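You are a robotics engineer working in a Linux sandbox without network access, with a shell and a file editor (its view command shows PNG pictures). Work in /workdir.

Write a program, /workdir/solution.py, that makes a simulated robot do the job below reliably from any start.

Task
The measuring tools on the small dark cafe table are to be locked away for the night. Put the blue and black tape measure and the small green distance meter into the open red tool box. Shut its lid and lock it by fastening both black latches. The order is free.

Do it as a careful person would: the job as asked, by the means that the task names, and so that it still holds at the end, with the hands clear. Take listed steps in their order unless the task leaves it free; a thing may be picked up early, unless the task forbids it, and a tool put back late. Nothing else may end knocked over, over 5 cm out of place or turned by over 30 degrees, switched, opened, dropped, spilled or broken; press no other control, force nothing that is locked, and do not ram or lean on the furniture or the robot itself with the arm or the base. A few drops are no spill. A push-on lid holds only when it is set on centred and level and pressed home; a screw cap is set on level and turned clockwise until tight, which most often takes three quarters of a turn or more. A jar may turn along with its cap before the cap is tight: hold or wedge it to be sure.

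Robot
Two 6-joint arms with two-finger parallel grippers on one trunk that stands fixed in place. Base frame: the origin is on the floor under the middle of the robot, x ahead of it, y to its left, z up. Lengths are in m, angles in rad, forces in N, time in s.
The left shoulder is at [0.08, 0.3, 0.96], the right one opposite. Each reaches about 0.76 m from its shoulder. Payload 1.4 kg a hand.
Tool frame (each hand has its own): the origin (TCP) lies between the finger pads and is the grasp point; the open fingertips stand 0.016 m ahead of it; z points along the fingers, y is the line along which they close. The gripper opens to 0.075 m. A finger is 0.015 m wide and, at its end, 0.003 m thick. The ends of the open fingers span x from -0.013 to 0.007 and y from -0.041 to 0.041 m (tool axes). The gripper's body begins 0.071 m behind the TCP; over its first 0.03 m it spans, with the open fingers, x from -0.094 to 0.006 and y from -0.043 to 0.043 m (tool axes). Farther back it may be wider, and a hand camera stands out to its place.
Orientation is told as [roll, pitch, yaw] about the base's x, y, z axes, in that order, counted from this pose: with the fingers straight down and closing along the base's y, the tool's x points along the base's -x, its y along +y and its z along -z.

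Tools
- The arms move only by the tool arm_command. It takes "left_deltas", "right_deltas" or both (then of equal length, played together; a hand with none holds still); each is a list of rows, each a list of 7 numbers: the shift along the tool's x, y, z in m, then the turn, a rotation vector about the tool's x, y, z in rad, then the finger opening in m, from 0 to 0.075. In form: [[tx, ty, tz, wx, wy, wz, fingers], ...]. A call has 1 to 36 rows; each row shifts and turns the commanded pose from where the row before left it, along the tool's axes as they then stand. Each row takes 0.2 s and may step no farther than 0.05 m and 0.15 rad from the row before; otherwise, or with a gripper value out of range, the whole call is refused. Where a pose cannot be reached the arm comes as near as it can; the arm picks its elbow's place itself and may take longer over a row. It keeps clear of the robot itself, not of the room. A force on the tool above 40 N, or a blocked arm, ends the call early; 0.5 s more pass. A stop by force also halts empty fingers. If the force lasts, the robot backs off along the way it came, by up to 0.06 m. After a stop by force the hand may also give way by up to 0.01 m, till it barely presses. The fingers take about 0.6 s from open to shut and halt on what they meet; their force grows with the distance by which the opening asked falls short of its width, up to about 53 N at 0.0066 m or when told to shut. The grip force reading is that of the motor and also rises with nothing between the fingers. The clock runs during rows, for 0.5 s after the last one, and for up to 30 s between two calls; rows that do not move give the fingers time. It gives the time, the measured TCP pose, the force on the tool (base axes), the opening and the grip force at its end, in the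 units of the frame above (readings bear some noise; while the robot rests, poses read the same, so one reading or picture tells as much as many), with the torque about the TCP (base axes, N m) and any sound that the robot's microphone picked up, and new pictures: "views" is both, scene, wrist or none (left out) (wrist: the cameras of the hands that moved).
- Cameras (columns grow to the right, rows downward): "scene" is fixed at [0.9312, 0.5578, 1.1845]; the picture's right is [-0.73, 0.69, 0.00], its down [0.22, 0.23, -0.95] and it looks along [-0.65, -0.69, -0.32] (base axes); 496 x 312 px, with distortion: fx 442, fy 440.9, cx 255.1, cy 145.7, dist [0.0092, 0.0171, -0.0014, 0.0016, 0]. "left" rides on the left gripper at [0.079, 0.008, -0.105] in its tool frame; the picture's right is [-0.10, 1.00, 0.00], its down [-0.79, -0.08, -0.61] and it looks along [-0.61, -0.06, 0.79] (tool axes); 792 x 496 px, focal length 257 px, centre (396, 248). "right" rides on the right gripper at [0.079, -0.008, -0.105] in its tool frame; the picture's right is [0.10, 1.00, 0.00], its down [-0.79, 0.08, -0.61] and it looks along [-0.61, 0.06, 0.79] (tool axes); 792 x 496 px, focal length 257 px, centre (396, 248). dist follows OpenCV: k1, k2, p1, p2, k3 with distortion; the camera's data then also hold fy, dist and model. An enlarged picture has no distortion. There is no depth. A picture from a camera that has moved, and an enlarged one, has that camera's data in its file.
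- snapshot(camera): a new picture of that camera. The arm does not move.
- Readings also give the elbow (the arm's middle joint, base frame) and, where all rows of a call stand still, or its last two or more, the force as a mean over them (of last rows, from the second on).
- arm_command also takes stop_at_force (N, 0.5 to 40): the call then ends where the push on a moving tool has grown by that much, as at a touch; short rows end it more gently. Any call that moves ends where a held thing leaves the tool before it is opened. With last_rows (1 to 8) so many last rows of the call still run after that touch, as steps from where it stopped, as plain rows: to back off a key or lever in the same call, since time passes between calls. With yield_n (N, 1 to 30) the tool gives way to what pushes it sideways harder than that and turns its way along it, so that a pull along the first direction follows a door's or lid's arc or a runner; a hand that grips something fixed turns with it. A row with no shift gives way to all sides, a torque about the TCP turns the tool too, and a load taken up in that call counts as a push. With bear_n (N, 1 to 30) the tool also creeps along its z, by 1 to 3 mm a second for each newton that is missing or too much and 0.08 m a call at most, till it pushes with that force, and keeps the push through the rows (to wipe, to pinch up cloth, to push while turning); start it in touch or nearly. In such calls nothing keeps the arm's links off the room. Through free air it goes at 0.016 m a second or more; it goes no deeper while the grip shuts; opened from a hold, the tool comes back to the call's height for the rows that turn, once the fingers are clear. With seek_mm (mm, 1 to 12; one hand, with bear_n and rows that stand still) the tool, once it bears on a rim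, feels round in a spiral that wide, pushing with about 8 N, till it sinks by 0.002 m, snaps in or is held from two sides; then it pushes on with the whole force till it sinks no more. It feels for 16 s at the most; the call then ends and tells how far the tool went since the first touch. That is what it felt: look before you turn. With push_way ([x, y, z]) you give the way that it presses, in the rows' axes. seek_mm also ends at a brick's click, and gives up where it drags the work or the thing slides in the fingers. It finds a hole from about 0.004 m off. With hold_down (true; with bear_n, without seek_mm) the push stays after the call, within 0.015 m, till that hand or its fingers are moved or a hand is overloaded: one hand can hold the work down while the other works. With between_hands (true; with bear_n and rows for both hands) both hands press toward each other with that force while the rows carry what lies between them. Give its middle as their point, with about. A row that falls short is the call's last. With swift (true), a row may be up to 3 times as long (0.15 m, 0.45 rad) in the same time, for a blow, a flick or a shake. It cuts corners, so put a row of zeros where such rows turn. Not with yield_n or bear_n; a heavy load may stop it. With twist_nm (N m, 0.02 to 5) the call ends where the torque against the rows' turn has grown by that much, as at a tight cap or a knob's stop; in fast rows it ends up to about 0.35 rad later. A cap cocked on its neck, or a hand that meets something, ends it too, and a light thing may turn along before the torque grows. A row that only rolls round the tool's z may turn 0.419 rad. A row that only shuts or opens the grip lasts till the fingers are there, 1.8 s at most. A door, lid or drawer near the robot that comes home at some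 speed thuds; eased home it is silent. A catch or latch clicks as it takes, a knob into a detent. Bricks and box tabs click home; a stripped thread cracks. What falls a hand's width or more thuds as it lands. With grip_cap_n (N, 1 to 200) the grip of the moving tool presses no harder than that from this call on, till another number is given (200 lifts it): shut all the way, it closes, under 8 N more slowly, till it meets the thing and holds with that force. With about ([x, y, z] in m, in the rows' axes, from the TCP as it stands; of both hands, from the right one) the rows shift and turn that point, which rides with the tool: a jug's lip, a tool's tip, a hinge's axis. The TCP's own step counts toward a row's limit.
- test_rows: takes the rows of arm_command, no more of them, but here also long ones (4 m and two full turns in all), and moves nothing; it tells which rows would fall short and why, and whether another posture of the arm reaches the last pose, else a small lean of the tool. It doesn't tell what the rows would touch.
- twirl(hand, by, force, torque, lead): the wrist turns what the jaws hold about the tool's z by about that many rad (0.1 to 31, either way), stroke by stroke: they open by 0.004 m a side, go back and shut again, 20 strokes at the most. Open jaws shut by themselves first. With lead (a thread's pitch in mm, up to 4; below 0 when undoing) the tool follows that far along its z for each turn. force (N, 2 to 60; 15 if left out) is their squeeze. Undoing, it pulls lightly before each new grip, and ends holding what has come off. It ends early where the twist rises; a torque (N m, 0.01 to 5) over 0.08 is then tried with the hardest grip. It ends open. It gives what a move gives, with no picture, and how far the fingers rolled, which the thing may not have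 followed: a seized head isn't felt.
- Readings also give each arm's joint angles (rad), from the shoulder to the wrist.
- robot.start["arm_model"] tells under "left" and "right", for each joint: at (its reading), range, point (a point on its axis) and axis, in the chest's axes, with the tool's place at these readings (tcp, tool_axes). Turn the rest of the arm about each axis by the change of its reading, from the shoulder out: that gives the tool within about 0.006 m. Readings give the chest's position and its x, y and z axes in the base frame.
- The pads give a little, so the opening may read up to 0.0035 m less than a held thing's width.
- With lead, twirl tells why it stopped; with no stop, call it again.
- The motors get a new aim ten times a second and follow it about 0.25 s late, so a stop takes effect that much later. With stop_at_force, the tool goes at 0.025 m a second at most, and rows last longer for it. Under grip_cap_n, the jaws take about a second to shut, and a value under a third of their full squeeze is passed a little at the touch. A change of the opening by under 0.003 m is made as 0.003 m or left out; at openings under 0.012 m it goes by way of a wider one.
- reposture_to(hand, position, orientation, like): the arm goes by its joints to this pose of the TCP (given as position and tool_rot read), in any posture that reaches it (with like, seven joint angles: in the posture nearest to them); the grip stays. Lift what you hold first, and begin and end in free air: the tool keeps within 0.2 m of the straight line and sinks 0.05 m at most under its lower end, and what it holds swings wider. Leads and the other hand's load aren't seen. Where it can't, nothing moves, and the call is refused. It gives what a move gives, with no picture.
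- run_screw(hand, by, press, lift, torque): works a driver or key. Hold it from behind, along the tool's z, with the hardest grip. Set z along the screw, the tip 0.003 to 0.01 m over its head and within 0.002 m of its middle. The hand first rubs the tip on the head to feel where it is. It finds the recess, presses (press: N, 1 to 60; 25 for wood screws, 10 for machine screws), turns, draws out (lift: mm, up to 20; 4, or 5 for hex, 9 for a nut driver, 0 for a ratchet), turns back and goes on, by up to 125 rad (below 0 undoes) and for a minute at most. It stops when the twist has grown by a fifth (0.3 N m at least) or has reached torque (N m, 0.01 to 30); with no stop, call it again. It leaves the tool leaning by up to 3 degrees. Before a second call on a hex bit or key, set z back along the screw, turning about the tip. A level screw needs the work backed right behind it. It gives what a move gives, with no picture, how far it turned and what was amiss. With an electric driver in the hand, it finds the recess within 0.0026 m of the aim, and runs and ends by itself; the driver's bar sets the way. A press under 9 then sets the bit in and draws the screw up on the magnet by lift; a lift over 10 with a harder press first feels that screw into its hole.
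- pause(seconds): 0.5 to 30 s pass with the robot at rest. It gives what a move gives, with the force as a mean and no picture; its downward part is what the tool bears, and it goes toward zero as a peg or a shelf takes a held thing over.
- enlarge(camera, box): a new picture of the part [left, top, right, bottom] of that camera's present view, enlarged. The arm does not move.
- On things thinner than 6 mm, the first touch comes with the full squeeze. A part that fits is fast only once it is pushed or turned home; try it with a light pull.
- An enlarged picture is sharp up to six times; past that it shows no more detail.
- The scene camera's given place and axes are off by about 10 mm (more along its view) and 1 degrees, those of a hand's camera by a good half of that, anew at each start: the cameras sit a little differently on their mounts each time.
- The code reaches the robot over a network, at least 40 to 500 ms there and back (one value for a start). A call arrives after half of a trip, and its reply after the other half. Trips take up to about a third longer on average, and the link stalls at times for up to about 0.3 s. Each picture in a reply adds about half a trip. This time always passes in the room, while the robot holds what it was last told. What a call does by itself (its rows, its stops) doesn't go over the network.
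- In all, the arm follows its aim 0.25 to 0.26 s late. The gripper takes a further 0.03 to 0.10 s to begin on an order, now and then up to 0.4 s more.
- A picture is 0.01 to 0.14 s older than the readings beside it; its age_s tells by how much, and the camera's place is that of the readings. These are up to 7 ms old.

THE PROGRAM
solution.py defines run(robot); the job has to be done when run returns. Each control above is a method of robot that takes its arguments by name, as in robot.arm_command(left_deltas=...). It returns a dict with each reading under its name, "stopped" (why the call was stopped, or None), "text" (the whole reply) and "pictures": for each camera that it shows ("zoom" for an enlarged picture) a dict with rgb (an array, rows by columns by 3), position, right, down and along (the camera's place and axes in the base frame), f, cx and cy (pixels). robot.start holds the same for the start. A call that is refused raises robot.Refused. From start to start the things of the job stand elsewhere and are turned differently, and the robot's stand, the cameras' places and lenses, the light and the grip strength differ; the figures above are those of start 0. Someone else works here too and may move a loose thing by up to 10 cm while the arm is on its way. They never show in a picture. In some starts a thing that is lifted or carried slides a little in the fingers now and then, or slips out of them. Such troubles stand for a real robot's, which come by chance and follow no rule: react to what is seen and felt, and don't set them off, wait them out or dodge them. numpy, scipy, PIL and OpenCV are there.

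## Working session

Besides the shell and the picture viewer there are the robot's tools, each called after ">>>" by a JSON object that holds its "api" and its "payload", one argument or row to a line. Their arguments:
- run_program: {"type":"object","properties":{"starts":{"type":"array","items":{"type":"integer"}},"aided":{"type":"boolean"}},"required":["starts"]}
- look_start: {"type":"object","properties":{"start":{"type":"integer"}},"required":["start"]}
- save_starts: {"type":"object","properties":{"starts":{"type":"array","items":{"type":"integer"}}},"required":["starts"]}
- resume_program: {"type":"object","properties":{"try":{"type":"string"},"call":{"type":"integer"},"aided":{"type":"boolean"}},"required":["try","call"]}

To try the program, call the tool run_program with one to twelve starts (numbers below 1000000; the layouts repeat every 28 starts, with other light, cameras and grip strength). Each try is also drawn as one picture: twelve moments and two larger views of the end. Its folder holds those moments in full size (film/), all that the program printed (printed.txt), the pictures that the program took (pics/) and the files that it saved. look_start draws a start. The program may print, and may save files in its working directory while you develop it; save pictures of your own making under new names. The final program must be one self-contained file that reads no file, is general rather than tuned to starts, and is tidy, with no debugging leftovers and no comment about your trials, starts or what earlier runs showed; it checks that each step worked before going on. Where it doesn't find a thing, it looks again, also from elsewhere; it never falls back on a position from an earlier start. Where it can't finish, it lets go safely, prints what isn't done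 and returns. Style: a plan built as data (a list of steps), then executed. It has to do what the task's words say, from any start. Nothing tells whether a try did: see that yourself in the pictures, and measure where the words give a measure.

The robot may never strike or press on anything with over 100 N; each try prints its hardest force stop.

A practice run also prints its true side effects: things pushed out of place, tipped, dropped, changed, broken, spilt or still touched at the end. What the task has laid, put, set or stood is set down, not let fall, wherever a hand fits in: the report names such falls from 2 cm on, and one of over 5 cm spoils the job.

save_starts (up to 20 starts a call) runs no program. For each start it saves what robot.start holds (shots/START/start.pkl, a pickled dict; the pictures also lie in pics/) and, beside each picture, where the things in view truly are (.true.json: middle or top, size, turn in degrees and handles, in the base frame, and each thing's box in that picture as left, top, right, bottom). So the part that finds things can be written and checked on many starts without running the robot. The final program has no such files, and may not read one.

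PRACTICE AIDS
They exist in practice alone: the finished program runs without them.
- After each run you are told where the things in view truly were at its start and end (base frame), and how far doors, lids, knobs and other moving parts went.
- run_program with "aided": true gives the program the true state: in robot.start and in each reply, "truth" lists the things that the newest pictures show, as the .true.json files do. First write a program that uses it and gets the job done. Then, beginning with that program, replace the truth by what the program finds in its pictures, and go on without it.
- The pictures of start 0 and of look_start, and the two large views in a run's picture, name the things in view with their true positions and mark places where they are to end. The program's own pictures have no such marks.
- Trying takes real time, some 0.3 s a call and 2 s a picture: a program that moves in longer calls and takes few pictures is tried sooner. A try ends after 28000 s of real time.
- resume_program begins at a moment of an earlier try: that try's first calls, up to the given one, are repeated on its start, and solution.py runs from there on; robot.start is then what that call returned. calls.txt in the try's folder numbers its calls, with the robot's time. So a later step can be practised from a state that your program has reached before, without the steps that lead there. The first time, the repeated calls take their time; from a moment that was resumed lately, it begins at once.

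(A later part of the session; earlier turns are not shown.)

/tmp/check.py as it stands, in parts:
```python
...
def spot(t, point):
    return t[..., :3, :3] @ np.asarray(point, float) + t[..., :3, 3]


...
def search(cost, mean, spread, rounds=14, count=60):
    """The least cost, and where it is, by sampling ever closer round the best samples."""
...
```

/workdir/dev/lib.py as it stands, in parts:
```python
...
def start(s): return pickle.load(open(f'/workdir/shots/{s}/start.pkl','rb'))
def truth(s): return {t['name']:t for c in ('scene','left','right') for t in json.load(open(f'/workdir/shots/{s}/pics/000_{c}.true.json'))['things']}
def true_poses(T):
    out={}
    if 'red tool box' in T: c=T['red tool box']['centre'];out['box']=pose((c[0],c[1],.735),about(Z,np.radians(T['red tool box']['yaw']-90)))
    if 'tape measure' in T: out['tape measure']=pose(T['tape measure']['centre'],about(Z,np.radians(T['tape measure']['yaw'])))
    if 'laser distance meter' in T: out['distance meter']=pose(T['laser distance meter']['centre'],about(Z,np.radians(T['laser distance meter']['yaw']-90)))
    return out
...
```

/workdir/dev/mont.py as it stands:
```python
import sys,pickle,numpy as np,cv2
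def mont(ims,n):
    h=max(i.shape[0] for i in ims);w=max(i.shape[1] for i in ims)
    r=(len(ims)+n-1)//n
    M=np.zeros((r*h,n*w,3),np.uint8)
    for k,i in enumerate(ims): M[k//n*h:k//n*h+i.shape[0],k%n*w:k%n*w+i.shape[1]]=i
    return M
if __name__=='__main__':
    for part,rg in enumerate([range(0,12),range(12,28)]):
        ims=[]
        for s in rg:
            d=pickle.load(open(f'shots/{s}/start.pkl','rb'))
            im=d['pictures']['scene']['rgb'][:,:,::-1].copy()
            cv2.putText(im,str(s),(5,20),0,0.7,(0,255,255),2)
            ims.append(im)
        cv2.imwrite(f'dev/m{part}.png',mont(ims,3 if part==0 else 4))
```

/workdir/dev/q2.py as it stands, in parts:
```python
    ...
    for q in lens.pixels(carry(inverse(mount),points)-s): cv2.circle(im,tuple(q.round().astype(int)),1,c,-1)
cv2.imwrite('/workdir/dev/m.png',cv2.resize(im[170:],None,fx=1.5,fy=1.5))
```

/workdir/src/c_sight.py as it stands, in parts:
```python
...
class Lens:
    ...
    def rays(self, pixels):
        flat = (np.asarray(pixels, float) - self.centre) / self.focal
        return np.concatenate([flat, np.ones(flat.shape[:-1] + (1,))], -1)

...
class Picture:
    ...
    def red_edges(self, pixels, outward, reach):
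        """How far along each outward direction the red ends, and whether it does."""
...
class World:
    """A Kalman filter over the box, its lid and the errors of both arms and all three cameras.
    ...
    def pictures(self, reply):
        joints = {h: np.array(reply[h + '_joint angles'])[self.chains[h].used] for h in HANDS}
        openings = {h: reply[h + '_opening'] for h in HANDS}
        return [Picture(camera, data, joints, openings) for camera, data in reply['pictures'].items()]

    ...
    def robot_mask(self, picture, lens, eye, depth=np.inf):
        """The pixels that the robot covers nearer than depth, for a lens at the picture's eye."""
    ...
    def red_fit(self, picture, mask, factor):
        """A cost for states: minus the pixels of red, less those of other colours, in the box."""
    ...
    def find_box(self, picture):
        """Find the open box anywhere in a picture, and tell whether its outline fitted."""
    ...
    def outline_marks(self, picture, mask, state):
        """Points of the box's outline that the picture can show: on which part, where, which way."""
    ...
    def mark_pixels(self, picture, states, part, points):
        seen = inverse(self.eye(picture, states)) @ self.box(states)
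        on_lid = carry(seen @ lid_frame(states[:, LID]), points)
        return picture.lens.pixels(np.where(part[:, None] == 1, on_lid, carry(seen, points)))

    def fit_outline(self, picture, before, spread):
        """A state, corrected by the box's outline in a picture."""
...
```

```bash
cd /workdir && cat src/a_geom.py && cat dev/q7.py dev/q8.py dev/lib.py
```

```text
"""Lock the tape measure and the distance meter into the red tool box."""
import math
from collections import namedtuple
from contextlib import ExitStack, contextmanager, suppress
from functools import partial

import cv2
import numpy as np
from scipy import ndimage
from scipy.optimize import least_squares
from scipy.spatial import ConvexHull
from scipy.spatial.transform import Rotation

# ---------------------------------------------------------------- geometry

X, Y, Z = np.eye(3)
FINGERS_DOWN = np.diag([-1.0, 1.0, -1.0])
DICE = np.random.default_rng(0)


def turn(vector):
    """Rotation matrices of one or many rotation vectors."""
    return Rotation.from_rotvec(vector).as_matrix()


def turn_of(matrix):
    """Rotation vectors of one or many rotation matrices."""
    return Rotation.from_matrix(matrix).as_rotvec()


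def about(axis, angle):
    """Rotation matrices about a unit axis by one or many angles."""
    k = np.array([[0, -axis[2], axis[1]], [axis[2], 0, -axis[0]], [-axis[1], axis[0], 0]])
    angle = np.asarray(angle, float)[..., None, None]
    return np.eye(3) + np.sin(angle) * k + (1 - np.cos(angle)) * (k @ k)


def pose(position=(0, 0, 0), rotation=np.eye(3)):
    """Homogeneous 4 x 4 poses; both arguments may be stacks."""
    position, rotation = np.asarray(position, float), np.asarray(rotation, float)
    out = np.zeros(np.broadcast_shapes(position.shape[:-1], rotation.shape[:-2]) + (4, 4))
    out[..., :3, :3], out[..., :3, 3], out[..., 3, 3] = rotation, position, 1
    return out


def inverse(t):
    back = np.swapaxes(t[..., :3, :3], -1, -2)
    return pose(-(back @ t[..., :3, 3:])[..., 0], back)


def carry(t, points):
    """Points (n x 3) of a frame, seen from outside; t may be a stack."""
    return np.asarray(points, float) @ np.swapaxes(t[..., :3, :3], -1, -2) + t[..., None, :3, 3]


def spot(t, point):
    return t[..., :3, :3] @ np.asarray(point, float) + t[..., :3, 3]


def shifted(t, offset):
    return pose(t[..., :3, 3] + offset, t[..., :3, :3])


def nudge(six):
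    """The small pose of a shift (three numbers) and a turn (three more)."""
    return pose(six[..., :3], turn(six[..., 3:6]))


def six_of(t):
    return np.concatenate([t[..., :3, 3], turn_of(t[..., :3, :3])], -1)


def near(a, b, distance, angle):
    """Whether two poses are within a distance and an angle of each other."""
    shift, swing = np.linalg.norm(six_of(inverse(a) @ b).reshape(2, 3), axis=1)
    return shift < distance and swing < angle


def wrapped(angle):
    return (angle + np.pi) % (2 * np.pi) - np.pi


def unit(vector):
    vector = np.asarray(vector, float)
    return vector / np.linalg.norm(vector, axis=-1, keepdims=True)


def along_lines(corners, spacing, closed=False):
    """Points along a chain of straight lines."""
    corners = np.asarray(corners, float)
    if closed:
        corners = np.vstack([corners, corners[:1]])
    out = [] if closed else [corners[:1]]
    for a, b in zip(corners[:-1], corners[1:]):
        out.append(np.linspace(a, b, int(np.linalg.norm(b - a) / spacing) + 2)[1:])
    return np.vstack(out)


def search(cost, mean, spread, rounds=14, count=60):
    """The least cost, and where it is, by sampling ever closer round the best samples."""
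    mean, spread = np.array(mean, float), np.array(spread, float)
    best = (cost(mean[None])[0], mean)
    for _ in range(rounds):
        samples = mean + spread * DICE.standard_normal((count, len(mean)))
        samples[0] = best[1]
        costs = cost(samples)
        good = np.argsort(costs)[:count // 6]
        best = (costs[good[0]], samples[good[0]])
        mean, spread = samples[good].mean(0), 0.55 * spread + 0.45 * samples[good].std(0)
    return best


def explore(cost, low, high, count=4000):
    """Like search, but between bounds and from the best few of a wide scatter."""
    low, high = np.array(low, float), np.array(high, float)
    samples = DICE.uniform(low, high, (count, len(low)))
    found = sorted(zip(cost(samples), samples), key=lambda f: f[0])
    for keep, share, rounds in ((10, 0.1, 5), (3, 0.05, 10)):
        found = sorted((search(lambda x: cost(x.clip(low, high)), where, (high - low) * share, rounds, 42)
                        for _, where in found[:keep]), key=lambda f: f[0])
    return found[0][0], found[0][1].clip(low, high)


Block = namedtuple('Block', 'back half give')


def block(frame, low, high, give=0.0):
    """An obstacle between two corners in a frame; fingertips and load may come nearer by give."""
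    low, high = np.asarray(low, float), np.asarray(high, float)
    back = inverse(frame @ pose((low + high) / 2))[:3]
    return Block(back.astype(np.float32), (np.abs(high - low) / 2).astype(np.float32)[:, None], give)


def block_points(low, high, spacing):
    """Points along the twelve edges of a block."""
    (x0, y0, z0), (x1, y1, z1) = low, high
    ring = [(x0, y0), (x1, y0), (x1, y1), (x0, y1)]
    rings = [along_lines([(x, y, z) for x, y in ring], spacing, True) for z in (z0, z1)]
    posts = [along_lines([(x, y, z0), (x, y, z1)], spacing)[1:-1] for x, y in ring]
    return np.vstack(rings + posts)


def distance_to(obstacle, points):
    """Signed distances from a block to points, given as four rows x, y, z, 1."""
    over = np.abs(obstacle.back @ points) - obstacle.half
    inside = np.minimum(np.maximum(np.maximum(over[0], over[1]), over[2]), 0)
    np.maximum(over, 0, out=over)
    return np.sqrt(over[0] ** 2 + over[1] ** 2 + over[2] ** 2) + inside


# ---------------------------------------------------------------- the arm and the hand

WIDE = 0.075
FINGERTIP = 0.016
JOINT_STIFFNESS = np.array([60.0, 60.0, 60.0, 25.0, 25.0, 10.0])


class Chain:
    """Kinematics of one arm, with all joints at zero as the reference posture."""

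    def __init__(self, model, chest):
        self.used = [i for i, axis in enumerate(model['axis']) if np.linalg.norm(axis) > 0.5]
        self.limits = np.array(model['range'])[self.used]
        self.axes = unit(np.array(model['axis'])[self.used])
        self.points = np.array(model['point'])[self.used] + chest
        tool_axes = Rotation.from_matrix(np.array(model['tool_axes']).T).as_matrix()
        self.tool = pose(np.array(model['tcp']) + chest, tool_axes)
        links = self.links(-np.array(model['at'])[self.used])
        self.axes = np.round(np.einsum('kij,kj->ki', links[:, :3, :3], self.axes))
        self.points = np.array([spot(link, p) for link, p in zip(links, self.points)])
        self.tool = links[5] @ self.tool
        self.wrist = self.points[5] + self.axes[5] * ((self.points[4] - self.points[5]) @ self.axes[5])

    def links(self, q):
        """How each link has moved from the reference posture: (..., 6, 4, 4)."""
        out, total = [], np.eye(4)
        for i, (axis, point) in enumerate(zip(self.axes, self.points)):
            rotation = about(axis, q[..., i])
            total = total @ pose(point - rotation @ point, rotation)
            out.append(total)
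        return np.stack(out, -3)

    def forward(self, q):
        return self.links(np.asarray(q, float))[..., 5, :, :] @ self.tool

    def solve(self, t):
        """Elbow-up joint angles for tool poses; the elbow's goes below zero out of reach."""
        moved = t @ inverse(self.tool)
        wrist = spot(moved, self.wrist) - self.points[0]
        heading = np.arctan2(wrist[..., 1], wrist[..., 0])
        rotation = about(Z, -heading) @ moved[..., :3, :3]
        pointing = rotation @ self.tool[:3, 2]
        pitch = np.arctan2(pointing[..., 0], pointing[..., 2]) % (2 * np.pi)
        pitch = np.where(pitch > 1.6 * np.pi, pitch - 2 * np.pi, pitch)
        swing = np.arccos(np.clip(pointing[..., 1] * self.tool[1, 2], -1, 1))
        shoulder = self.points[1] - self.points[0]
        upper, fore = self.points[2] - self.points[1], self.points[3] - self.points[2]
        neck = self.wrist[2] - self.points[3][2]
        out = np.hypot(wrist[..., 0], wrist[..., 1]) - shoulder[0] - neck * np.sin(pitch)
        up = wrist[..., 2] - shoulder[2] - neck * np.cos(pitch)
        a, b = math.hypot(upper[0], upper[2]), math.hypot(fore[0], fore[2])
        cosine = (out ** 2 + up ** 2 - a * a - b * b) / (2 * a * b)
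        bend = np.arccos(np.clip(cosine, -1, 1))
        lean = np.arctan2(out, up) - np.arctan2(b * np.sin(bend), a + b * np.cos(bend))
        elbow = bend - math.atan2(fore[0], fore[2])
        rest = about(self.axes[4], -swing) @ about(Y, -pitch) @ rotation
        roll = np.arctan2((rest @ X) @ np.cross(self.axes[5], X), rest[..., 0, 0])
        return np.stack([heading * self.axes[0][2], lean, np.where(cosine > 1, 1 - cosine, elbow),
                         wrapped(pitch - lean - elbow), swing, roll], -1)

    def straining(self, q, force):
        """The joint angles to aim at, for the soft joints to press with the fingertips at a posture."""
        links, tip = self.links(q), spot(self.forward(q), FINGERTIP * Z)
        axes = np.einsum('kij,kj->ki', links[:, :3, :3], self.axes)
        pivots = np.einsum('kij,kj->ki', links[:, :3, :3], self.points) + links[:, :3, 3]
        return q + np.cross(axes, tip - pivots) @ force / JOINT_STIFFNESS

    def room(self):
        """Joint limits, with the elbow kept from straightening."""
        limits = self.limits.copy()
        limits[2, 0] = 0.5
        return limits

    def slack(self, q):
        """How far the tightest joint is from its limit."""
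        limits = self.room()
        return np.minimum(q - limits[:, 0], limits[:, 1] - q).min(-1)


class TrueChain:
    """An arm as it really stands: its shoulder is off, and so is each joint's reading."""

    def __init__(self, chain, errors):
        self.chain, self.offsets = chain, errors[..., 6:12]
        self.base = pose(chain.points[0]) @ nudge(errors[..., :6]) @ pose(-chain.points[0])
        self.tool, self.points, self.wrist = chain.tool, chain.points, chain.wrist
        self.room, self.slack = chain.room, chain.slack

    def links(self, q):
        return self.base @ self.chain.links(q + self.offsets)

    def forward(self, q):
        return self.base @ self.chain.forward(q + self.offsets)

    def solve(self, t):
        return self.chain.solve(inverse(self.base) @ t) - self.offsets


def finger_corners(opening, side):
    """The inner and the outer outline of one finger in the tool frame."""
    outline = np.array([(0.007, 0.016, 0.003), (-0.008, 0.016, 0.003), (-0.05, -0.02, 0.014),
                        (-0.094, -0.042, 0.022), (-0.094, -0.062, 0.023), (0.007, -0.062, 0.024),
                        (0.007, -0.045, 0.024)])
    x, z, thick = outline.T
    return (np.c_[x, np.full(len(x), side * opening / 2), z],
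            np.c_[x, side * (opening / 2 + thick), z])


class Body:
    """The hand, the arm and what the hand holds, as small balls that ride on the links."""

    def __init__(self, arm, opening, load=None, upper_arm=False):
        parts = []
        for side in (-1, 1):
            inner, outer = finger_corners(opening, side)
            parts += [(along_lines(inner[:4], 0.012), 0.0), (along_lines(outer, 0.011, True), 0.0),
                      (along_lines([inner[0], inner[6]], 0.012), 0.0)]
        parts.append((block_points((-0.088, -0.037, -0.078), (0.0, 0.037, -0.068), 0.013), 0.006))
        parts.append((along_lines([(-0.044, 0, -0.1), (-0.044, 0, -0.19)], 0.015), 0.031))
        parts.append((along_lines([(-0.01, 0, -0.107), (0.075, 0, -0.107)], 0.01), 0.008))
        side = np.sign(arm.points[0][1])
        parts.append((np.array([(0.089, side * y, -0.11) for y in (0.0, 0.012)]), 0.019))
        tips = [points[:, 2] > -0.025 for points, _ in parts]
        if load is not None:
            parts.append((load, 0.0))
            tips.append(np.ones(len(load), bool))
        balls = [(5, carry(arm.tool, points), radius) for points, radius in parts]
        motor = arm.wrist - np.outer([0.05, 0.065, 0.078], X)
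        balls.append((3, motor, 0.036))
        balls.append((3, along_lines([arm.points[3], motor[0]], 0.025), 0.036))
        balls.append((2, along_lines([arm.points[2], arm.points[3]], 0.025), 0.04))
        if upper_arm:
            balls.append((1, along_lines([arm.points[1], arm.points[2]], 0.03), 0.04))
        self.arm = arm
        self.link = np.concatenate([np.full(len(p), k) for k, p, _ in balls])
        self.centres = np.vstack([p for _, p, _ in balls])
        self.radii = np.concatenate([np.full(len(p), r, np.float32) for _, p, r in balls])
        self.tips = np.zeros(len(self.link), np.float32)
        self.tips[:sum(map(len, tips))] = np.concatenate(tips)

    def placed(self, q):
        links = self.arm.links(q)
        out = np.empty(links.shape[:-3] + self.centres.shape)
        for k in np.unique(self.link):
            out[..., self.link == k, :] = carry(links[..., k, :, :], self.centres[self.link == k])
        return out

    def gaps(self, q, obstacles):
        """The distance from each obstacle (columns) in each posture (rows)."""
        q = np.atleast_2d(q)
        out = np.empty((len(q), len(obstacles)))
        for i in range(0, len(q), 60):
            points = np.ones((4, len(q[i:i + 60]) * len(self.link)), np.float32)
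            points[:3] = self.placed(q[i:i + 60]).reshape(-1, 3).T
            for k, obstacle in enumerate(obstacles):
                distances = distance_to(obstacle, points).reshape(-1, len(self.link))
                out[i:i + 60, k] = (distances + (obstacle.give * self.tips - self.radii)).min(1)
        return out

    def crowding(self, q, obstacles, scale=0.008):
        """A cost for postures: 1 at a touch or at a joint's limit, and fading with distance."""
        slack = self.arm.slack(q)
        cost = np.where(slack > 0, np.exp(-np.abs(slack) / 0.02), 50 - 50 * slack)
        gaps = self.gaps(q[slack > 0], obstacles) / scale
        cost[slack > 0] += np.where(gaps > 0, np.exp(-np.abs(gaps)), 1 - gaps).sum(1)
        return cost
exec(open('/workdir/dev/lib.py').read())
out={}
for s in range(int(sys.argv[1]),int(sys.argv[2])):
    S=start(s);W=World(S);P={p.camera:p for p in W.pictures(S)};TP=true_poses(truth(s));o={}
    ok=W.find_box(P['scene']);o['found']=ok;o['share']=P['scene'].note[1] if ok else 0
    B=TP['box'];o['err']=np.r_[(W.box()-B)[:3,3]*1000,np.degrees(wrapped(W.state[3]-math.atan2(B[1,0],B[0,0]))),np.degrees(W.lid)-78]
    for t in W.things:
        r=W.discover(t,P['scene']);o[t.name]=None
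        if r and t.name in TP: o[t.name]=np.linalg.norm((W.box()@inverse(B)@TP[t.name]-t.pose)[:3,3])*1000
    for c,p in P.items():
        m=p.rgb.reshape(-1,3).mean(0);o['cast',c]=np.r_[m.mean(),m[0]/m[1],m[2]/m[1]]
    for h in HANDS:
        o['mount',h]=mount_error([P[h]],W.told_mount(P[h]))
        p=P[h];p.note=(0,0,0);W.learn(p);o['fit',h]=(p.fitted,)+tuple(p.note)
    out[s]=o
pickle.dump(out,open(f'/workdir/dev/q7_{sys.argv[1]}.pkl','wb'))
import pickle,glob,numpy as np
np.set_printoptions(precision=2,suppress=True,linewidth=190)
O={}
for f in glob.glob('/workdir/dev/q7_*.pkl'): O.update(pickle.load(open(f,'rb')))
S=sorted(O);print(len(S),'not found',[s for s in S if not O[s]['found']])
sh=np.array([O[s]['share'] for s in S]);print('share',[(S[k],round(sh[k],2)) for k in np.argsort(sh)[:6]])
E=np.array([O[s]['err'] for s in S]);print('err sd',E.std(0),'max',np.abs(E).max(0),[S[k] for k in np.abs(E).argmax(0)])
for n in('tape measure','distance meter'):
    v=[(O[s][n],s) for s in S if O[s][n] is not None];print(n,len(v),[(round(a),s) for a,s in sorted(v)[-6:]])
for c in('scene','left','right'):
    A=np.array([O[s]['cast',c] for s in S]);print(c,'min',A.min(0),[S[k] for k in A.argmin(0)],'max',A.max(0),[S[k] for k in A.argmax(0)])
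for h in('left','right'):
    print(h,'no mount',[s for s in S if O[s]['mount',h] is None]);T=[s for s in S if O[s]['mount',h] is not None];M=np.array([O[s]['mount',h]*1000 for s in T]);print(M.std(0),np.abs(M).max(0),[T[k] for k in np.abs(M).argmax(0)])
    print(' odd fits',[(s,np.round(O[s]['fit',h][1:],2).tolist()) for s in S if O[s]['fit',h][1]>50 and not O[s]['fit',h][0]][:12],sum(O[s]['fit',h][0] for s in S))
import sys,pickle,time,json,glob
sys.path.insert(0,'/workdir/dev')
for _f in sorted(glob.glob('/workdir/src/[a-y]_*.py')): exec(compile(open(_f).read(),_f,'exec'))
from mont import mont
np.set_printoptions(precision=2,suppress=True,linewidth=190)
def start(s): return pickle.load(open(f'/workdir/shots/{s}/start.pkl','rb'))
def truth(s): return {t['name']:t for c in ('scene','left','right') for t in json.load(open(f'/workdir/shots/{s}/pics/000_{c}.true.json'))['things']}
def true_poses(T):
    out={}
    if 'red tool box' in T: c=T['red tool box']['centre'];out['box']=pose((c[0],c[1],.735),about(Z,np.radians(T['red tool box']['yaw']-90)))
    if 'tape measure' in T: out['tape measure']=pose(T['tape measure']['centre'],about(Z,np.radians(T['tape measure']['yaw'])))
    if 'laser distance meter' in T: out['distance meter']=pose(T['laser distance meter']['centre'],about(Z,np.radians(T['laser distance meter']['yaw']-90)))
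    return out
def overlay(W,p,sc=1):
    im=p.rgb[:,:,::-1].copy();m=W.robot_mask(p,p.lens,p.eye);im[m>0]=im[m>0]//2+50
    T=inverse(p.eye)@W.box();part,pts,_=W.outline_marks(p,m,W.state)
    for k,q in zip(part,pts): cv2.circle(im,tuple(p.lens.pixels(spot(T@(lid_frame(W.lid) if k else np.eye(4)),q)).round().astype(int)),1,(0,255,255),-1)
    for t in W.things:
        if t.pose is not None:
            for q in carry(inverse(p.eye)@t.pose,block_points(-t.half,t.half,.008)):
                if q[2]>.02: cv2.circle(im,tuple(p.lens.pixels(q).round().astype(int)),1,(255,0,255),-1)
    return cv2.resize(im,None,fx=sc,fy=sc,interpolation=cv2.INTER_AREA)
```

```bash
cd /workdir && sed -n 286,332p src/c_sight.py && cat src/g_run.py
```

```text
        return [(BOX_BODY, np.eye(4)), (LID_BODY, lid_frame(state[LID]))]

    def red_fit(self, picture, mask, factor):
        """A cost for states: minus the pixels of red, less those of other colours, in the box."""
        lens = picture.lens.smaller(factor)
        worth = 0.6 * (1 - picture.maps['red']) * (mask == 0) - picture.maps['red']
        worth = cv2.resize(worth, lens.shape[::-1], interpolation=cv2.INTER_AREA)

        def cost(states):
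            costs = []
            for state, seen in zip(states, inverse(self.eye(picture, states)) @ self.box(states)):
                canvas = lens.canvas()
                for solid, frame in self.red_parts(state):
                    lens.paint(canvas, solid, seen @ frame)
                costs.append(cv2.sumElems(worth * canvas)[0])
            return np.array(costs)
        return cost

    def find_box(self, picture):
        """Find the open box anywhere in a picture, and tell whether its outline fitted."""
        picture.eye = self.eye(picture, self.state)
        fit = self.red_fit(picture, self.robot_mask(picture, picture.lens, picture.eye), 3)
        patches = cv2.morphologyEx((picture.maps['red'] > 0.5).astype(np.uint8), cv2.MORPH_CLOSE,
                                   np.ones((7, 7), np.uint8))
        _, _, sizes, middles = cv2.connectedComponentsWithStats(patches)

        def states(samples):
            return np.c_[samples, np.tile(self.state[LID + 1:], (len(samples), 1))]

        def cost(samples):
            turned_away = np.cos(samples[:, 3] - np.arctan2(samples[:, 1], samples[:, 0])) > 0.2
            return fit(states(samples)) + 2000 * (samples[:, LID] - LID_OPEN) ** 2 + 500 * turned_away

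        found = []
        for k in 1 + np.argsort(-sizes[1:, 4])[:2]:
            distance = picture.lens.focal * math.sqrt(0.1 / sizes[k, 4])
            foot = spot(picture.eye, picture.lens.rays(middles[k]) * distance) - 0.17 * Z
            if distance < 2.0:
                found += [search(cost, np.r_[foot, heading, LID_OPEN], (0.06, 0.06, 0.04, 0.3, 0.05), 10, 48)
                          for heading in np.linspace(0.5, 1.5, 7) * np.pi]
        found = [search(cost, guess, (0.02, 0.02, 0.015, 0.08, 0.04), 12)
                 for _, guess in sorted(found, key=lambda f: f[0])[:3]]
        fits = [self.fit_outline(picture, states(guess[None])[0], self.spread) for _, guess in found]
        return self.adopt(picture, max(fits, key=lambda fit: fit.share, default=NO_FIT))

    def outline_marks(self, picture, mask, state):
        """Points of the box's outline that the picture can show: on which part, where, which way."""


# ---------------------------------------------------------------- the plan

Step = namedtuple('Step', 'what action is_done tries')


def looking_steps(job):
    steps = [Step('find the tool box', job.find_box, lambda: job.box_found, 3),
             Step('look the table over', partial(job.survey, LATCH_HAND), partial(job.is_surveyed, LATCH_HAND), 3)]
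    return steps + [Step(f'find the {thing.name}', partial(job.find, thing), partial(job.is_found, thing), 3)
                    for thing in job.world.things]


def working_steps(job, things):
    steps = [Step(f'put the {thing.name} into the box', partial(job.pack, thing), partial(job.is_stowed, thing), 10)
             for thing in things]
    steps += [Step('shut the lid', job.shut_lid, lambda: job.lid_seen_shut, 6)]
    steps += [Step(f'fasten the {name} latch', partial(job.fasten, side), partial(job.is_fastened, side), 6)
              for name, side in (('first', -1), ('second', 1))]
    return steps + [Step('draw the hands back', job.clear_hands, job.hands_are_clear, 3)]


def carry_out(job, steps):
    """Do the steps in turn, each till its check holds; give those that are left undone."""
    for k, step in enumerate(steps):
        troubles = 0
        for _ in range(step.tries):
            if step.is_done():
                break
            try:
                step.action()
            except job.troubles as trouble:
                print(f'{step.what}: {trouble}')
                troubles += 1
                job.recover(afresh=troubles % 2 == 0)
        if not step.is_done():
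            return steps[k:]
    return []


def run(robot):
    """Find the box and the tools, then pack, shut and lock."""
    job = Job(robot)
    undone = carry_out(job, looking_steps(job))
    if undone:
        undone += working_steps(job, job.world.things)
    else:
        undone = carry_out(job, working_steps(job, packing_order(job.world)))
    if undone:
        job.let_go()
        print('Not done: ' + '; '.join(step.what for step in undone))
    else:
        print('Both tools are in the box, its lid is shut and both latches are fastened.')
```

```bash
cd /workdir && cat src/f_job.py
```

```text
# ---------------------------------------------------------------- the skills

LID_HAND, LATCH_HAND = 'right', 'left'
LID_SHUT, LATCH_SHUT, LATCH_CATCH = 0.04, 0.055, 0.11
LATCH_FORCES = (6, 10, 14, 18)
MOST_SLIDE = 0.048


class Job:
    """The skills of which the plan is made; each ends with a look at what it has done."""

    def __init__(self, robot):
        self.world, self.troubles = World(robot.start), (Stuck, robot.Refused, np.linalg.LinAlgError)
        self.arms = Arms(robot, self.world)
        self.box_found = self.lid_seen_shut = False
        self.seen_packed, self.fastened, self.bearing = set(), set(), None

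    # ---- finding things

    def find_box(self):
        """Look for the box with each camera and, failing that, draw the arms back for the next try."""
        for camera in ('scene',) + HANDS:
            picture = self.arms.snap(camera)
            self.box_found = self.world.find_box(picture)
            if self.box_found:
                self.notice(picture)
                return
        for hand in HANDS:
            self.arms.glide(hand, [AT_REST], 0.03)

    def holder(self, thing):
        return next((hand for hand, load in self.arms.loads.items() if load and load.thing is thing), None)

    def notice(self, picture):
        """Bring what is known of the things on the table up to date with a picture."""
        for thing in self.world.things[::-1]:
            if not self.world.is_packed(thing) and not self.holder(thing):
                if thing.pose is None or self.world.confirm(thing, picture) is False:
                    self.world.discover(thing, picture)

    def locate(self, thing, picture):
        """Check a thing's place in a picture: True if seen, None if hidden, False if it is gone."""
        seen = None if thing.pose is None else self.world.confirm(thing, picture)
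        if not seen and self.world.discover(thing, picture):
            seen = True
        if seen is False:
            thing.pose = None
            self.seen_packed.discard(thing)
        if seen and self.world.is_packed(thing):
            self.seen_packed.add(thing)
        return seen

    def look_from(self, hand, target, wish, opening=WIDE):
        """Take a hand's camera to where it sees a point well, and look."""
        arms = self.arms
        arms.rise(hand)
        arms.set_grip(hand, opening)
        arms.travel(hand, plan_look(self.world, hand, arms.travel_obstacles(hand), arms.joints(hand), target, wish))
        return arms.look(hand)

    def survey(self, hand):
        """Look at the box with the wrist rolled in turn, till three pictures agree on how the arm stands."""
        world, arms, agreeing = self.world, self.arms, 0
        if self.is_surveyed(hand):
            return
        if self.is_surveyed(other_hand(hand)):
            arms.rest(other_hand(hand))
        for roll in (0.0, 1.2, -1.2, 0.6, -0.6) * 2:
            target = spot(world.box(), (0.2, 0, 0.03))
            picture = self.look_from(hand, target, lambda q, eyes: 2 * (q[:, 5] - roll) ** 2
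                                     + 30 * (np.linalg.norm(eyes - target, axis=1) - 0.32) ** 2)
            if picture.at_odds:
                agreeing = 0
                world.forget_arm(hand)
                world.learn(picture)
            if picture.fitted:
                agreeing += 1
                self.notice(picture)
            if agreeing == 3:
                arms.surveyed.add(hand)
                return
        raise Stuck(f'the {hand} camera does not make out the box')

    def inspect(self, hand, thing):
        """Look closely at a thing, aslant at its side, and from elsewhere too if little of it shows."""
        tried = []

        def wish(q, eyes):
            sight = eyes - thing.pose[:3, 3]
            aslant = np.abs(unit(sight) @ (thing.pose @ level_frame(thing)[0])[:3, 1])
            return (40 * (np.linalg.norm(sight, axis=1) - 0.24) ** 2 + 12 * (aslant - 0.55) ** 2
                    + sum(2 * np.exp(-np.linalg.norm(eyes - eye, axis=1) / 0.08) for eye in tried))

        while thing.pose is not None and len(tried) < 3:
            picture = self.look_from(hand, thing.pose[:3, 3], wish)
            if self.locate(thing, picture) and thing.plainly_seen:
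                return
            tried.append(picture.eye[:3, 3])

    def find(self, thing, first_hand=HANDS[0]):
        """Look for a thing all over the table and in the box."""
        world, arms = self.world, self.arms
        if self.locate(thing, arms.look(first_hand)) or self.locate(thing, arms.look('scene')):
            return
        places = [(0.24, 0, 0.02), (0, 0, 0.03), (0.28, -0.15, 0.02), (0.28, 0.12, 0.02), (0.02, 0, 0.03),
                  (0.05, -0.19, 0.02), (0.05, 0.17, 0.02)]
        for hand in (first_hand, other_hand(first_hand)):
            arms.rest(other_hand(hand))
            self.survey(hand)
            for place in places:
                target = spot(world.box(), place)
                above = target + DICE.normal(0, 0.06, 3) + 0.3 * Z
                if self.locate(thing, self.look_from(hand, target, lambda q, eyes: 20 * ((eyes - above) ** 2).sum(1))):
                    return
        thing.pose = None
        raise Stuck(f'the {thing.name} is not to be seen')

    # ---- packing

    def expect(self, thing, place):
        if thing.pose is None or not near(place, thing.pose, 0.02, 0.3):
            raise Stuck(f'the {thing.name} is no longer where it was')

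    def expect_no_change(self, hand):
        """Look whether the box, its lid and what lies on the table are still as they were."""
        world, arms = self.world, self.arms
        box, lid = world.box(), world.lid
        places = {thing: thing.pose for thing in world.things if thing.pose is not None}
        picture = arms.look(hand)
        self.notice(picture if picture.fitted else arms.look('scene'))
        if not near(box, world.box(), 0.02, 0.1) or abs(world.lid - lid) > 0.1:
            raise Stuck('the box is no longer as it was')
        for thing, place in places.items():
            self.expect(thing, world.box() @ inverse(box) @ place)

    def hover(self, hand, thing, pitch):
        """Bring the open hand over a thing; give the grasp, the way down in the thing's frame, the obstacles."""
        world, arms, first = self.world, self.arms, thing.pose
        for _ in range(3):
            planned = [t.pose for t in world.things]
            grasp = plan_grasps(world, hand, thing, arms.obstacles(hand, without=thing), [pitch])[0]
            if grasp.cost > CRAMPED:
                raise Stuck(f'the {hand} hand does not fit round the {thing.name}')
            arms.set_grip(hand, grasp.opening)
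            obstacles = arms.obstacles(hand, without=thing) + [thing_obstacle(thing, 0.012)]
            descent = way_out(arms.body(hand), obstacles, grasp.posture, Z, 0.06, 0.03)[::-1]
            tools = inverse(thing.pose) @ world.arm(hand).forward(descent)
            arms.travel(hand, descent[0])
            picture = arms.look(hand)
            self.locate(thing, picture)
            self.expect(thing, first)
            self.notice(picture)
            if all(place is None or near(place, t.pose, 0.006, 0.12) for place, t in zip(planned, world.things)):
                break
        self.expect(thing, first)
        return grasp, tools, obstacles

    def descend(self, hand, thing, tools, obstacles):
        """Lower the open fingers round a thing, and look after each stretch whether it is still there."""
        world, arms, first = self.world, self.arms, thing.pose
        for stretch in np.array_split(tools, math.ceil(len(tools) / 3)):
            postures = world.arm(hand).solve(thing.pose @ stretch)
            arms.follow(hand, postures, obstacles)
            self.locate(thing, arms.look(hand))
            self.expect(thing, first)
        arms.settle(hand, postures[-1])
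        if not arms.is_at(hand, postures[-1], 0.012, 0.1):
            thing.pose = None
            raise Stuck(f'the fingers do not get round the {thing.name}')

    def take(self, thing):
        """Pick a thing up."""
        world, arms = self.world, self.arms
        transfer = plan_transfer(world, thing)
        while not self.is_surveyed(transfer.grasp.hand):
            self.survey(transfer.grasp.hand)
            transfer = plan_transfer(world, thing)
        hand, planned = transfer.grasp.hand, thing.pose
        arms.rest(other_hand(hand))
        if transfer.grasp.cost > TIGHT or not thing.coloured:
            self.inspect(hand, thing)
            self.expect(thing, planned)
        arms.rise(hand)
        grasp, tools, obstacles = self.hover(hand, thing, transfer.grasp.pitch)
        self.descend(hand, thing, tools, obstacles)
        arms.set_grip(hand, 0.0)
        width = 2 * level_frame(thing)[1][1]
        if not width - 0.008 < arms.opening(hand) < width + 0.0065:
            arms.set_grip(hand, grasp.opening)
            thing.pose = None
            arms.surveyed.discard(hand)
            raise Stuck(f'the fingers missed the {thing.name}')
        arms.loads[hand] = Load(thing, grasp.hold, width, transfer.packer)

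    def set_down(self, hand, setting, in_box):
        """Carry the held thing to a place, let the ground take its weight, and let go."""
        world, arms = self.world, self.arms
        thing, hold, width, _ = arms.loads[hand]
        obstacles = arms.obstacles(hand, hollow=in_box)
        descent = way_out(arms.body(hand), obstacles, setting.posture, Z, 0.17 if in_box else 0.04, 0.03)[::-1]
        tools = inverse(world.box()) @ world.arm(hand).forward(descent)
        arms.rise(hand, 0.04)
        arms.travel(hand, descent[0])
        self.expect_no_change(hand)
        descent = world.arm(hand).solve(world.box() @ tools)
        arms.follow(hand, descent, obstacles)
        arms.sags[hand] = np.zeros(6)
        arms.glide(hand, descent[-1:], 0.005)
        if (arms.tool(hand) - world.box() @ tools[-1])[2, 3] > MOST_SLIDE:
            arms.loads[hand] = arms.loads[hand]._replace(packer=hand)
            for other in filter(world.is_packed, world.things):
                other.pose = None
            raise Stuck(f'the {thing.name} meets something on its way down')
        level, place = level_frame(thing)[0], arms.tool(hand) @ hold
        heading = math.atan2(*(place @ level)[1::-1, 0])
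        thing.pose = thing.resting(world.box()[2, 3] + WALL * in_box, level[:3, :3].T, *place[:2, 3], heading)
        arms.loads[hand] = None
        arms.set_grip(hand, min(WIDE, width + 0.014))
        arms.rise(hand, 0.05)

    def put(self, hand):
        """Set the held thing down in the box or, to be taken anew, on the table."""
        world = self.world
        thing, hold, _, packer = self.arms.loads[hand]
        later = [t for t in world.things if t is not thing and t.pose is not None and not world.is_packed(t)]
        if packer:
            setting = plan_staging(world, hand, thing, hold, packer)
        elif later:
            setting = plan_sharing(world, hand, thing, hold, later[0])
        else:
            setting = plan_packing(world, hand, thing, hold)
        self.set_down(hand, setting, not packer)
        self.locate(thing, self.arms.look(hand))

    def busy_hand(self):
        """The hand that is nearer to the box."""
        return min(HANDS, key=lambda hand: np.linalg.norm((self.arms.tool(hand) - self.world.box())[:3, 3]))

    def pack(self, thing):
        """Go on with packing a thing, from wherever it now is."""
        if not self.holder(thing):
            if thing.pose is None or self.world.is_packed(thing):
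                self.find(thing, self.busy_hand())
            if self.world.is_packed(thing):
                return
            for other in self.world.things:
                if other.pose is None:
                    self.find(other, self.busy_hand())
            self.take(thing)
        self.put(self.holder(thing))

    # ---- locking

    def shut_lid(self):
        """Lower the lid between the open fingers and slip them out from under it."""
        world, arms, hand = self.world, self.arms, LID_HAND
        arms.rest(other_hand(hand))
        self.survey(hand)
        arms.rise(hand)
        arms.set_grip(hand, WIDE)
        if world.lid > 0.3:
            stroke = plan_lowering(world, hand, arms.joints(other_hand(hand)))
            arms.travel(hand, stroke(world.lid - LID_LEAD, 0.075))
            self.expect_no_change(hand)
            first = world.lid - LID_LEAD
            for outs in ((0.04,), np.linspace(0.04, 0, 5)):
                arms.make_up(hand)
                arms.glide(hand, [stroke(first, out) for out in outs], 0.011)
            arms.glide(hand, [stroke(angle) for angle in np.linspace(first, 0.07, 40)], 0.012)
            world.unsettle(0.003, 0.07)
            arms.make_up(hand)
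            arms.glide(hand, [stroke(0.03, out) for out in np.linspace(0, 0.07, 18)], 0.005)
            world.unsettle(0.003, 0.0)
            pictures = [arms.look(hand)]
        else:
            target = spot(world.box(), (BOX_HALF, BOX_HALF, BOX_HEIGHT))
            pictures = [self.look_from(hand, target, lambda q, eyes: 0.0)]
        pictures.append(arms.look('scene'))
        self.lid_seen_shut = any(picture.fitted for picture in pictures) and world.lid < LID_SHUT

    def steadying(self, push):
        """The force on the lid that keeps the box in its place against a push on a latch."""
        return self.world.box()[:3, :3] @ (1 + 0.55 * push, 0, -6 - 0.4 * push)

    def hold_box(self):
        """Bear down on the lid with the shut fingertips."""
        world, arms, hand = self.world, self.arms, LID_HAND
        self.survey(LATCH_HAND)
        arms.rise(hand)
        arms.set_grip(hand, 0.0)
        stroke = plan_bearing(world, hand, arms.joints(other_hand(hand)))
        arms.travel(hand, stroke(0.05))
        arms.make_up(hand)
        arms.glide(hand, [stroke(0.002)], 0.01)
        self.bearing = stroke(-0.002)
        arms.strain({hand: self.bearing}, {hand: self.steadying(0)})
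        world.unsettle(0.003)

    def is_holding(self):
        return (self.bearing is not None and self.arms.is_at(LID_HAND, self.bearing, 0.02, 0.2)
                and self.arms.reply[LID_HAND + '_force'][2] > 2)

    def release_box(self):
        if self.bearing is not None:
            bearing, self.bearing = self.bearing, None
            self.arms.strain({LID_HAND: bearing}, {LID_HAND: np.zeros(3)})
            self.arms.rise(LID_HAND, 0.04)

    def press_latch(self, stroke, push):
        """Set the fingertips on an upright latch, press it against the other hand, and draw back."""
        world, arms, hand = self.world, self.arms, LATCH_HAND
        arms.settle(hand, stroke(LATCH_CATCH, 0.03))
        arms.make_up(hand)
        arms.glide(hand, [stroke(LATCH_CATCH, out) for out in (0.02, 0.01, 0)], 0.005)
        touching = {hand: arms.joints(hand), LID_HAND: self.bearing}
        for force in (push, 0):
            arms.strain(touching, {hand: -force * world.box()[:3, 0], LID_HAND: self.steadying(force)})
        arms.glide(hand, [stroke(LATCH_CATCH, 0.03)], 0.006)
        world.unsettle(0.002)

    def inspect_latch(self, side):
        """Look at a latch from the side, where a small lean shows; tell whether it showed."""
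        target, (outward, across) = spot(self.world.box(), (0.13, side * 0.072, 0.15)), self.world.box()[:3, :2].T

        def wish(q, eyes):
            sight = unit(eyes - target)
            return (60 * (np.linalg.norm(eyes - target, axis=1) - 0.17) ** 2
                    + 20 * (sight @ outward - 0.58) ** 2 + 20 * (np.abs(sight @ across) - 0.8) ** 2)

        return self.world.measure_latch(self.look_from(LATCH_HAND, target, wish, 0.0), side)

    def fasten(self, side):
        """Swing a latch up with the fingertips, then press it ever harder till it is home."""
        world, arms, hand = self.world, self.arms, LATCH_HAND
        if not self.is_holding():
            self.release_box()
            self.hold_box()
        arms.rise(hand)
        arms.set_grip(hand, 0.0)
        stroke, clicks = plan_latching(world, hand, arms.joints(LID_HAND), side), arms.clicks
        arms.travel(hand, stroke(1.8, 0.06))
        self.expect_no_change(hand)
        arms.make_up(hand)
        arms.glide(hand, [stroke(1.8, out) for out in (0.04, 0.02, 0)]
                   + [stroke(angle) for angle in np.linspace(1.8, LATCH_CATCH, 14)]
                   + [stroke(LATCH_CATCH, 0.03)], 0.008)
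        world.latches[side] = LATCH_CATCH
        if world.measure_latch(arms.look(hand), side) and world.latches[side] > 0.55:
            raise Stuck('the latch did not swing up')
        for push in LATCH_FORCES:
            self.press_latch(stroke, push)
            seen = world.measure_latch(arms.look(hand), side)
            if arms.clicks > clicks or (seen and not LATCH_SHUT / 2 < world.latches[side] < 0.55):
                break
        arms.glide(hand, [stroke(LATCH_CATCH, 0.06)], 0.012)
        seen = self.inspect_latch(side)
        if world.latches[side] < LATCH_SHUT if seen else arms.clicks > clicks:
            self.fastened.add(side)

    def clear_hands(self):
        self.release_box()
        for hand in HANDS:
            self.arms.rest(hand)

    # ---- checks

    def is_surveyed(self, hand):
        return hand in self.arms.surveyed

    def is_found(self, thing):
        return thing.pose is not None

    def is_stowed(self, thing):
        return thing in self.seen_packed

    def is_fastened(self, side):
        return side in self.fastened

    def hands_are_clear(self):
        return all(map(self.arms.is_resting, HANDS))

    # ---- mishaps

    def recover(self, afresh):
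        """Get the empty hands out of tight places or, to begin afresh, all the way back; look at the box."""
        if not self.box_found:
            return
        for hand in (LATCH_HAND, LID_HAND):
            with suppress(*self.troubles):
                if afresh and hand == LID_HAND:
                    self.release_box()
                if not self.arms.loads[hand] and (hand != LID_HAND or self.bearing is None):
                    (self.arms.rest if afresh else self.arms.rise)(hand)
        self.arms.look('scene')

    def let_go(self):
        """Set down what is held, and draw both hands back."""
        for hand in HANDS:
            load = self.arms.loads[hand]
            if load:
                with suppress(*self.troubles):
                    self.set_down(hand, plan_staging(self.world, hand, load.thing, load.hold, hand), False)
        if self.box_found:
            with suppress(*self.troubles):
                self.clear_hands()
```

```bash
cd /workdir && cat > dev/q9.py <<'EOF'
exec(open('/workdir/dev/lib.py').read())
for s in map(int,sys.argv[1:]):
    S=start(s);W=World(S);P={p.camera:p for p in W.pictures(S)};TP=true_poses(truth(s));B=TP['box']
    p=P['scene'];p.eye=W.eye(p,W.state)
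    mask=W.robot_mask(p,p.lens,p.eye)
    fit=W.red_fit(p,mask,3)
    st=W.state.copy();st[:5]=np.r_[B[:3,3],math.atan2(B[1,0],B[0,0]),LID_OPEN]
    def states(x): return np.c_[x,np.tile(W.state[LID+1:],(len(x),1))]
    c,g=search(lambda x:fit(states(x))+2000*(x[:,LID]-LID_OPEN)**2,st[:5],(.02,.02,.015,.08,.04),12)
    f=W.fit_outline(p,states(g[None])[0],W.spread)
    patches = cv2.morphologyEx((p.maps['red'] > 0.5).astype(np.uint8), cv2.MORPH_CLOSE,np.ones((7, 7), np.uint8))
    _, _, sizes, middles = cv2.connectedComponentsWithStats(patches)
    print(s,'eye',p.eye[:3,3],'true',st[:5],'cost',round(c),g,'fit',round(f.share,2),f.marks,round(f.surprise,1),'red',round(p.maps['red'].sum()/9))
    for k in 1 + np.argsort(-sizes[1:, 4])[:2]:
        d=p.lens.focal*math.sqrt(.1/sizes[k,4]);print('    blob',sizes[k],'dist',round(d,2),'true dist',round(np.linalg.norm(B[:3,3]+.17*Z-p.eye[:3,3]),2),'foot',spot(p.eye,p.lens.rays(middles[k])*d)-.17*Z)
    r=[]
    for k in range(4):
        W2=World(S);ok=W2.find_box(p);r.append((ok,round(fit(W2.state[None])[0]) if ok else None,np.round(p.note,2).tolist()))
    print('    ',r)
EOF
export OMP_NUM_THREADS=1 OPENBLAS_NUM_THREADS=1; (python3 dev/q9.py 515 518 545 568 576 > /tmp/a.txt &  python3 dev/q9.py 581 587 608 531 591 > /tmp/b.txt; wait); cat /tmp/a.txt /tmp/b.txt
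```

```text
515 eye [1.13 0.25 1.14] true [ 0.53 -0.08  0.73  2.36  1.36] cost -2263 [ 0.52 -0.1   0.72  2.31  1.35] fit 0.41 228 1.3 red 2938
    blob [   84    40   177   253 22028] dist 0.79 true dist 0.72 foot [ 0.49 -0.16  0.64]
    blob [ 333  259  155   53 4347] dist 1.78 true dist 0.72 foot [-0.51  0.5  -0.22]
     [(False, None, [228.0, 0.45, 1.45]), (False, None, [228.0, 0.45, 1.17]), (False, None, [228.0, 0.45, 0.9]), (False, None, [228.0, 0.46, 1.78])]
518 eye [1.07 0.43 1.1 ] true [ 0.53 -0.08  0.73  2.36  1.36] cost -2508 [ 0.55 -0.07  0.73  2.34  1.36] fit 0.7 211 0.2 red 2896
    blob [   50    28   199   267 25328] dist 0.81 true dist 0.77 foot [ 0.53 -0.18  0.68]
    blob [369   0  21  58 496] dist 5.82 true dist 0.77 foot [-5.   -1.26  1.23]
     [(False, None, [241.0, 0.41, 3.7]), (False, None, [241.0, 0.41, 3.81]), (True, -2502, [241.0, 0.42, 2.8]), (True, -2502, [211.0, 0.73, 0.24])]
545 eye [ 0.11 -0.68  1.26] true [ 0.53 -0.08  0.73  2.36  1.36] cost -1364 [ 0.53 -0.09  0.74  2.28  1.34] fit 0.69 99 1.5 red 1794
    blob [  253   114   126   168 12455] dist 1.25 true dist 0.81 foot [0.66 0.26 0.43]
    blob [ 424  151   45   62 1795] dist 3.3 true dist 0.81 foot [ 2.5   1.49 -0.52]
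     [(False, None, [98.0, 0.3, 2.89]), (False, None, [99.0, 0.3, 1.78]), (False, None, [179.0, 0.33, 7.27]), (False, None, [96.0, 0.3, 1.73])]
568 eye [0.98 0.49 1.13] true [ 0.49 -0.04  0.73  2.36  1.36] cost -2399 [ 0.48 -0.05  0.73  2.37  1.38] fit 0.79 213 0.9 red 2660
    blob [   77    35   190   250 24034] dist 0.84 true dist 0.76 foot [ 0.48 -0.14  0.68]
    blob [312 210   8   7  46] dist 19.16 true dist 0.76 foot [-14.74  -7.99  -7.18]
     [(True, -2399, [238.0, 0.54, 1.19]), (True, -2399, [238.0, 0.53, 1.23]), (True, -2399, [238.0, 0.53, 1.25]), (False, None, [238.0, 0.53, 1.24])]
576 eye [1.15 0.25 1.12] true [ 0.53 -0.08  0.73  2.36  1.36] cost -2314 [ 0.53 -0.09  0.71  2.3   1.36] fit 0.51 228 2.8 red 3018
    blob [   80    40   180   259 22634] dist 0.8 true dist 0.73 foot [ 0.49 -0.16  0.64]
    blob [ 337  261  159   51 4367] dist 1.82 true dist 0.73 foot [-0.57  0.51 -0.2 ]
     [(False, None, [174.0, 0.56, 1.11]), (False, None, [228.0, 0.52, 2.77]), (False, None, [228.0, 0.52, 2.89]), (False, None, [228.0, 0.5, 1.14])]
581 eye [1.14 0.24 1.15] true [ 0.53 -0.08  0.73  2.36  1.36] cost -2204 [ 0.51 -0.09  0.73  2.36  1.38] fit 0.43 227 3.0 red 2927
    blob [   95    37   179   248 21260] dist 0.82 true dist 0.73 foot [ 0.47 -0.15  0.64]
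    blob [ 338  251  150   61 4869] dist 1.7 true dist 0.73 foot [-0.42  0.53 -0.15]
     [(False, None, [228.0, 0.36, 3.0]), (False, None, [227.0, 0.46, 3.46]), (False, None, [227.0, 0.45, 2.48]), (False, None, [227.0, 0.46, 4.11])]
587 eye [1.44 0.39 1.35] true [ 0.57 -0.11  0.73  2.36  1.36] cost -1269 [ 0.56 -0.15  0.75  2.32  1.32] fit 0.51 228 1.6 red 2201
    blob [  100    50   140   192 12846] dist 1.23 true dist 1.1 foot [ 0.48 -0.24  0.65]
    blob [ 105  266  118   46 3842] dist 2.25 true dist 1.1 foot [-0.07 -0.67 -0.39]
     [(False, None, [222.0, 0.53, 3.3]), (False, None, [188.0, 0.49, 5.65]), (False, None, [201.0, 0.51, 4.36]), (False, None, [226.0, 0.53, 2.89])]
608 eye [1.4  0.48 1.25] true [ 0.53 -0.08  0.73  2.36  1.36] cost -1208 [ 0.51 -0.08  0.74  2.33  1.36] fit 0.53 227 10.2 red 2181
    blob [  131    56   132   190 12037] dist 1.27 true dist 1.09 foot [ 0.39 -0.19  0.63]
    blob [ 116  269  121   43 3906] dist 2.24 true dist 1.09 foot [-0.18 -0.67 -0.3 ]
     [(False, None, [227.0, 0.56, 10.89]), (False, None, [227.0, 0.55, 10.25]), (False, None, [227.0, 0.55, 11.86]), (False, None, [227.0, 0.55, 10.81])]
531 eye [ 0.02 -0.69  1.24] true [ 0.57 -0.11  0.73  2.36  1.36] cost -1487 [ 0.57 -0.13  0.74  2.35  1.37] fit 0.61 126 0.8 red 1921
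    blob [  271   132   182   161 11761] dist 1.29 true dist 0.86 foot [0.79 0.17 0.39]
    blob [ 430  134   66   81 3411] dist 2.39 true dist 0.86 foot [2.04 0.71 0.03]
     [(True, -807, [96.0, 0.67, 29.47]), (True, -820, [113.0, 0.27, 11.91]), (True, -804, [96.0, 0.68, 30.57]), (True, -806, [96.0, 0.67, 29.76])]
591 eye [0.22 0.75 1.12] true [ 0.49 -0.11  0.73  2.36  1.36] cost -1899 [ 0.49 -0.12  0.73  2.37  1.37] fit 0.86 76 0.1 red 1961
    blob [  93  162  131  115 9193] dist 1.46 true dist 0.93 foot [ 0.57 -0.61  0.43]
    blob [  59   48  113  113 8559] dist 1.51 true dist 0.93 foot [ 0.73 -0.73  0.76]
     [(True, -1728, [84.0, 0.73, 8.14]), (True, -1714, [96.0, 0.45, 8.82]), (True, -1767, [98.0, 0.44, 5.74]), (True, -1730, [80.0, 0.75, 11.33])]
```

```bash
cd /workdir && cat > dev/q10.py <<'EOF'
exec(open('/workdir/dev/lib.py').read())
ims=[]
for s in map(int,sys.argv[1:]):
    S=start(s);W=World(S);P={p.camera:p for p in W.pictures(S)};TP=true_poses(truth(s));B=TP['box']
    p=P['scene'];p.eye=W.eye(p,W.state)
    mask=W.robot_mask(p,p.lens,p.eye)
    fit=W.red_fit(p,mask,3)
    st=W.state.copy();st[:5]=np.r_[B[:3,3],math.atan2(B[1,0],B[0,0]),LID_OPEN]
    def states(x): return np.c_[x,np.tile(W.state[LID+1:],(len(x),1))]
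    c,g=search(lambda x:fit(states(x))+2000*(x[:,LID]-LID_OPEN)**2,st[:5],(.02,.02,.015,.08,.04),12)
    f=W.fit_outline(p,states(g[None])[0],W.spread)
    p.eye=W.eye(p,f.state);depth = np.linalg.norm(spot(W.box(f.state), 0.2 * Z) - p.eye[:3, 3])
    mask=W.robot_mask(p,p.lens,p.eye,depth+.05)
    part,pts,across=W.outline_marks(p,mask,f.state);px=W.mark_pixels(p,f.state[None],part,pts)[0]
    mi,fo=p.red_edges(px,across,3)
    x0=int(max(0,px[:,0].min()-25));x1=x0+240
    K=2
    a=cv2.resize(p.rgb[:,x0:x1,::-1],None,fx=K,fy=K,interpolation=cv2.INTER_CUBIC)
    b=cv2.resize((np.dstack([p.maps['red']*160+mask*60]*3)).astype(np.uint8)[:,x0:x1],None,fx=K,fy=K,interpolation=cv2.INTER_CUBIC)
    for q,m,o in zip(px,mi,fo):
        cv2.circle(b,tuple(((q-(x0,0)+.5)*K).round().astype(int)),2,(0,255,0) if o and abs(m)<1.2 else (0,255,255) if o else (0,0,255),-1)
    im=np.hstack([a,b]);cv2.putText(im,f'{s} {f.share:.2f}',(5,20),0,.7,(255,255,255),2);ims.append(cv2.resize(im,(960,624)))
    print(s,f.share,f.state[:5])
while len(ims)%2: ims.append(ims[0]*0)
cv2.imwrite('/workdir/dev/m.png',np.vstack([np.hstack(ims[i:i+2]) for i in range(0,len(ims),2)]))
EOF
export OMP_NUM_THREADS=1 OPENBLAS_NUM_THREADS=1; python3 dev/q10.py 515 568 587 608
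```

```text
515 0.41228070175438597 [ 0.52 -0.09  0.72  2.23  1.35]
568 0.7887323943661971 [ 0.49 -0.05  0.73  2.36  1.36]
587 0.5131578947368421 [ 0.57 -0.14  0.75  2.38  1.36]
608 0.5242290748898678 [ 0.52 -0.07  0.71  2.21  1.33]
```

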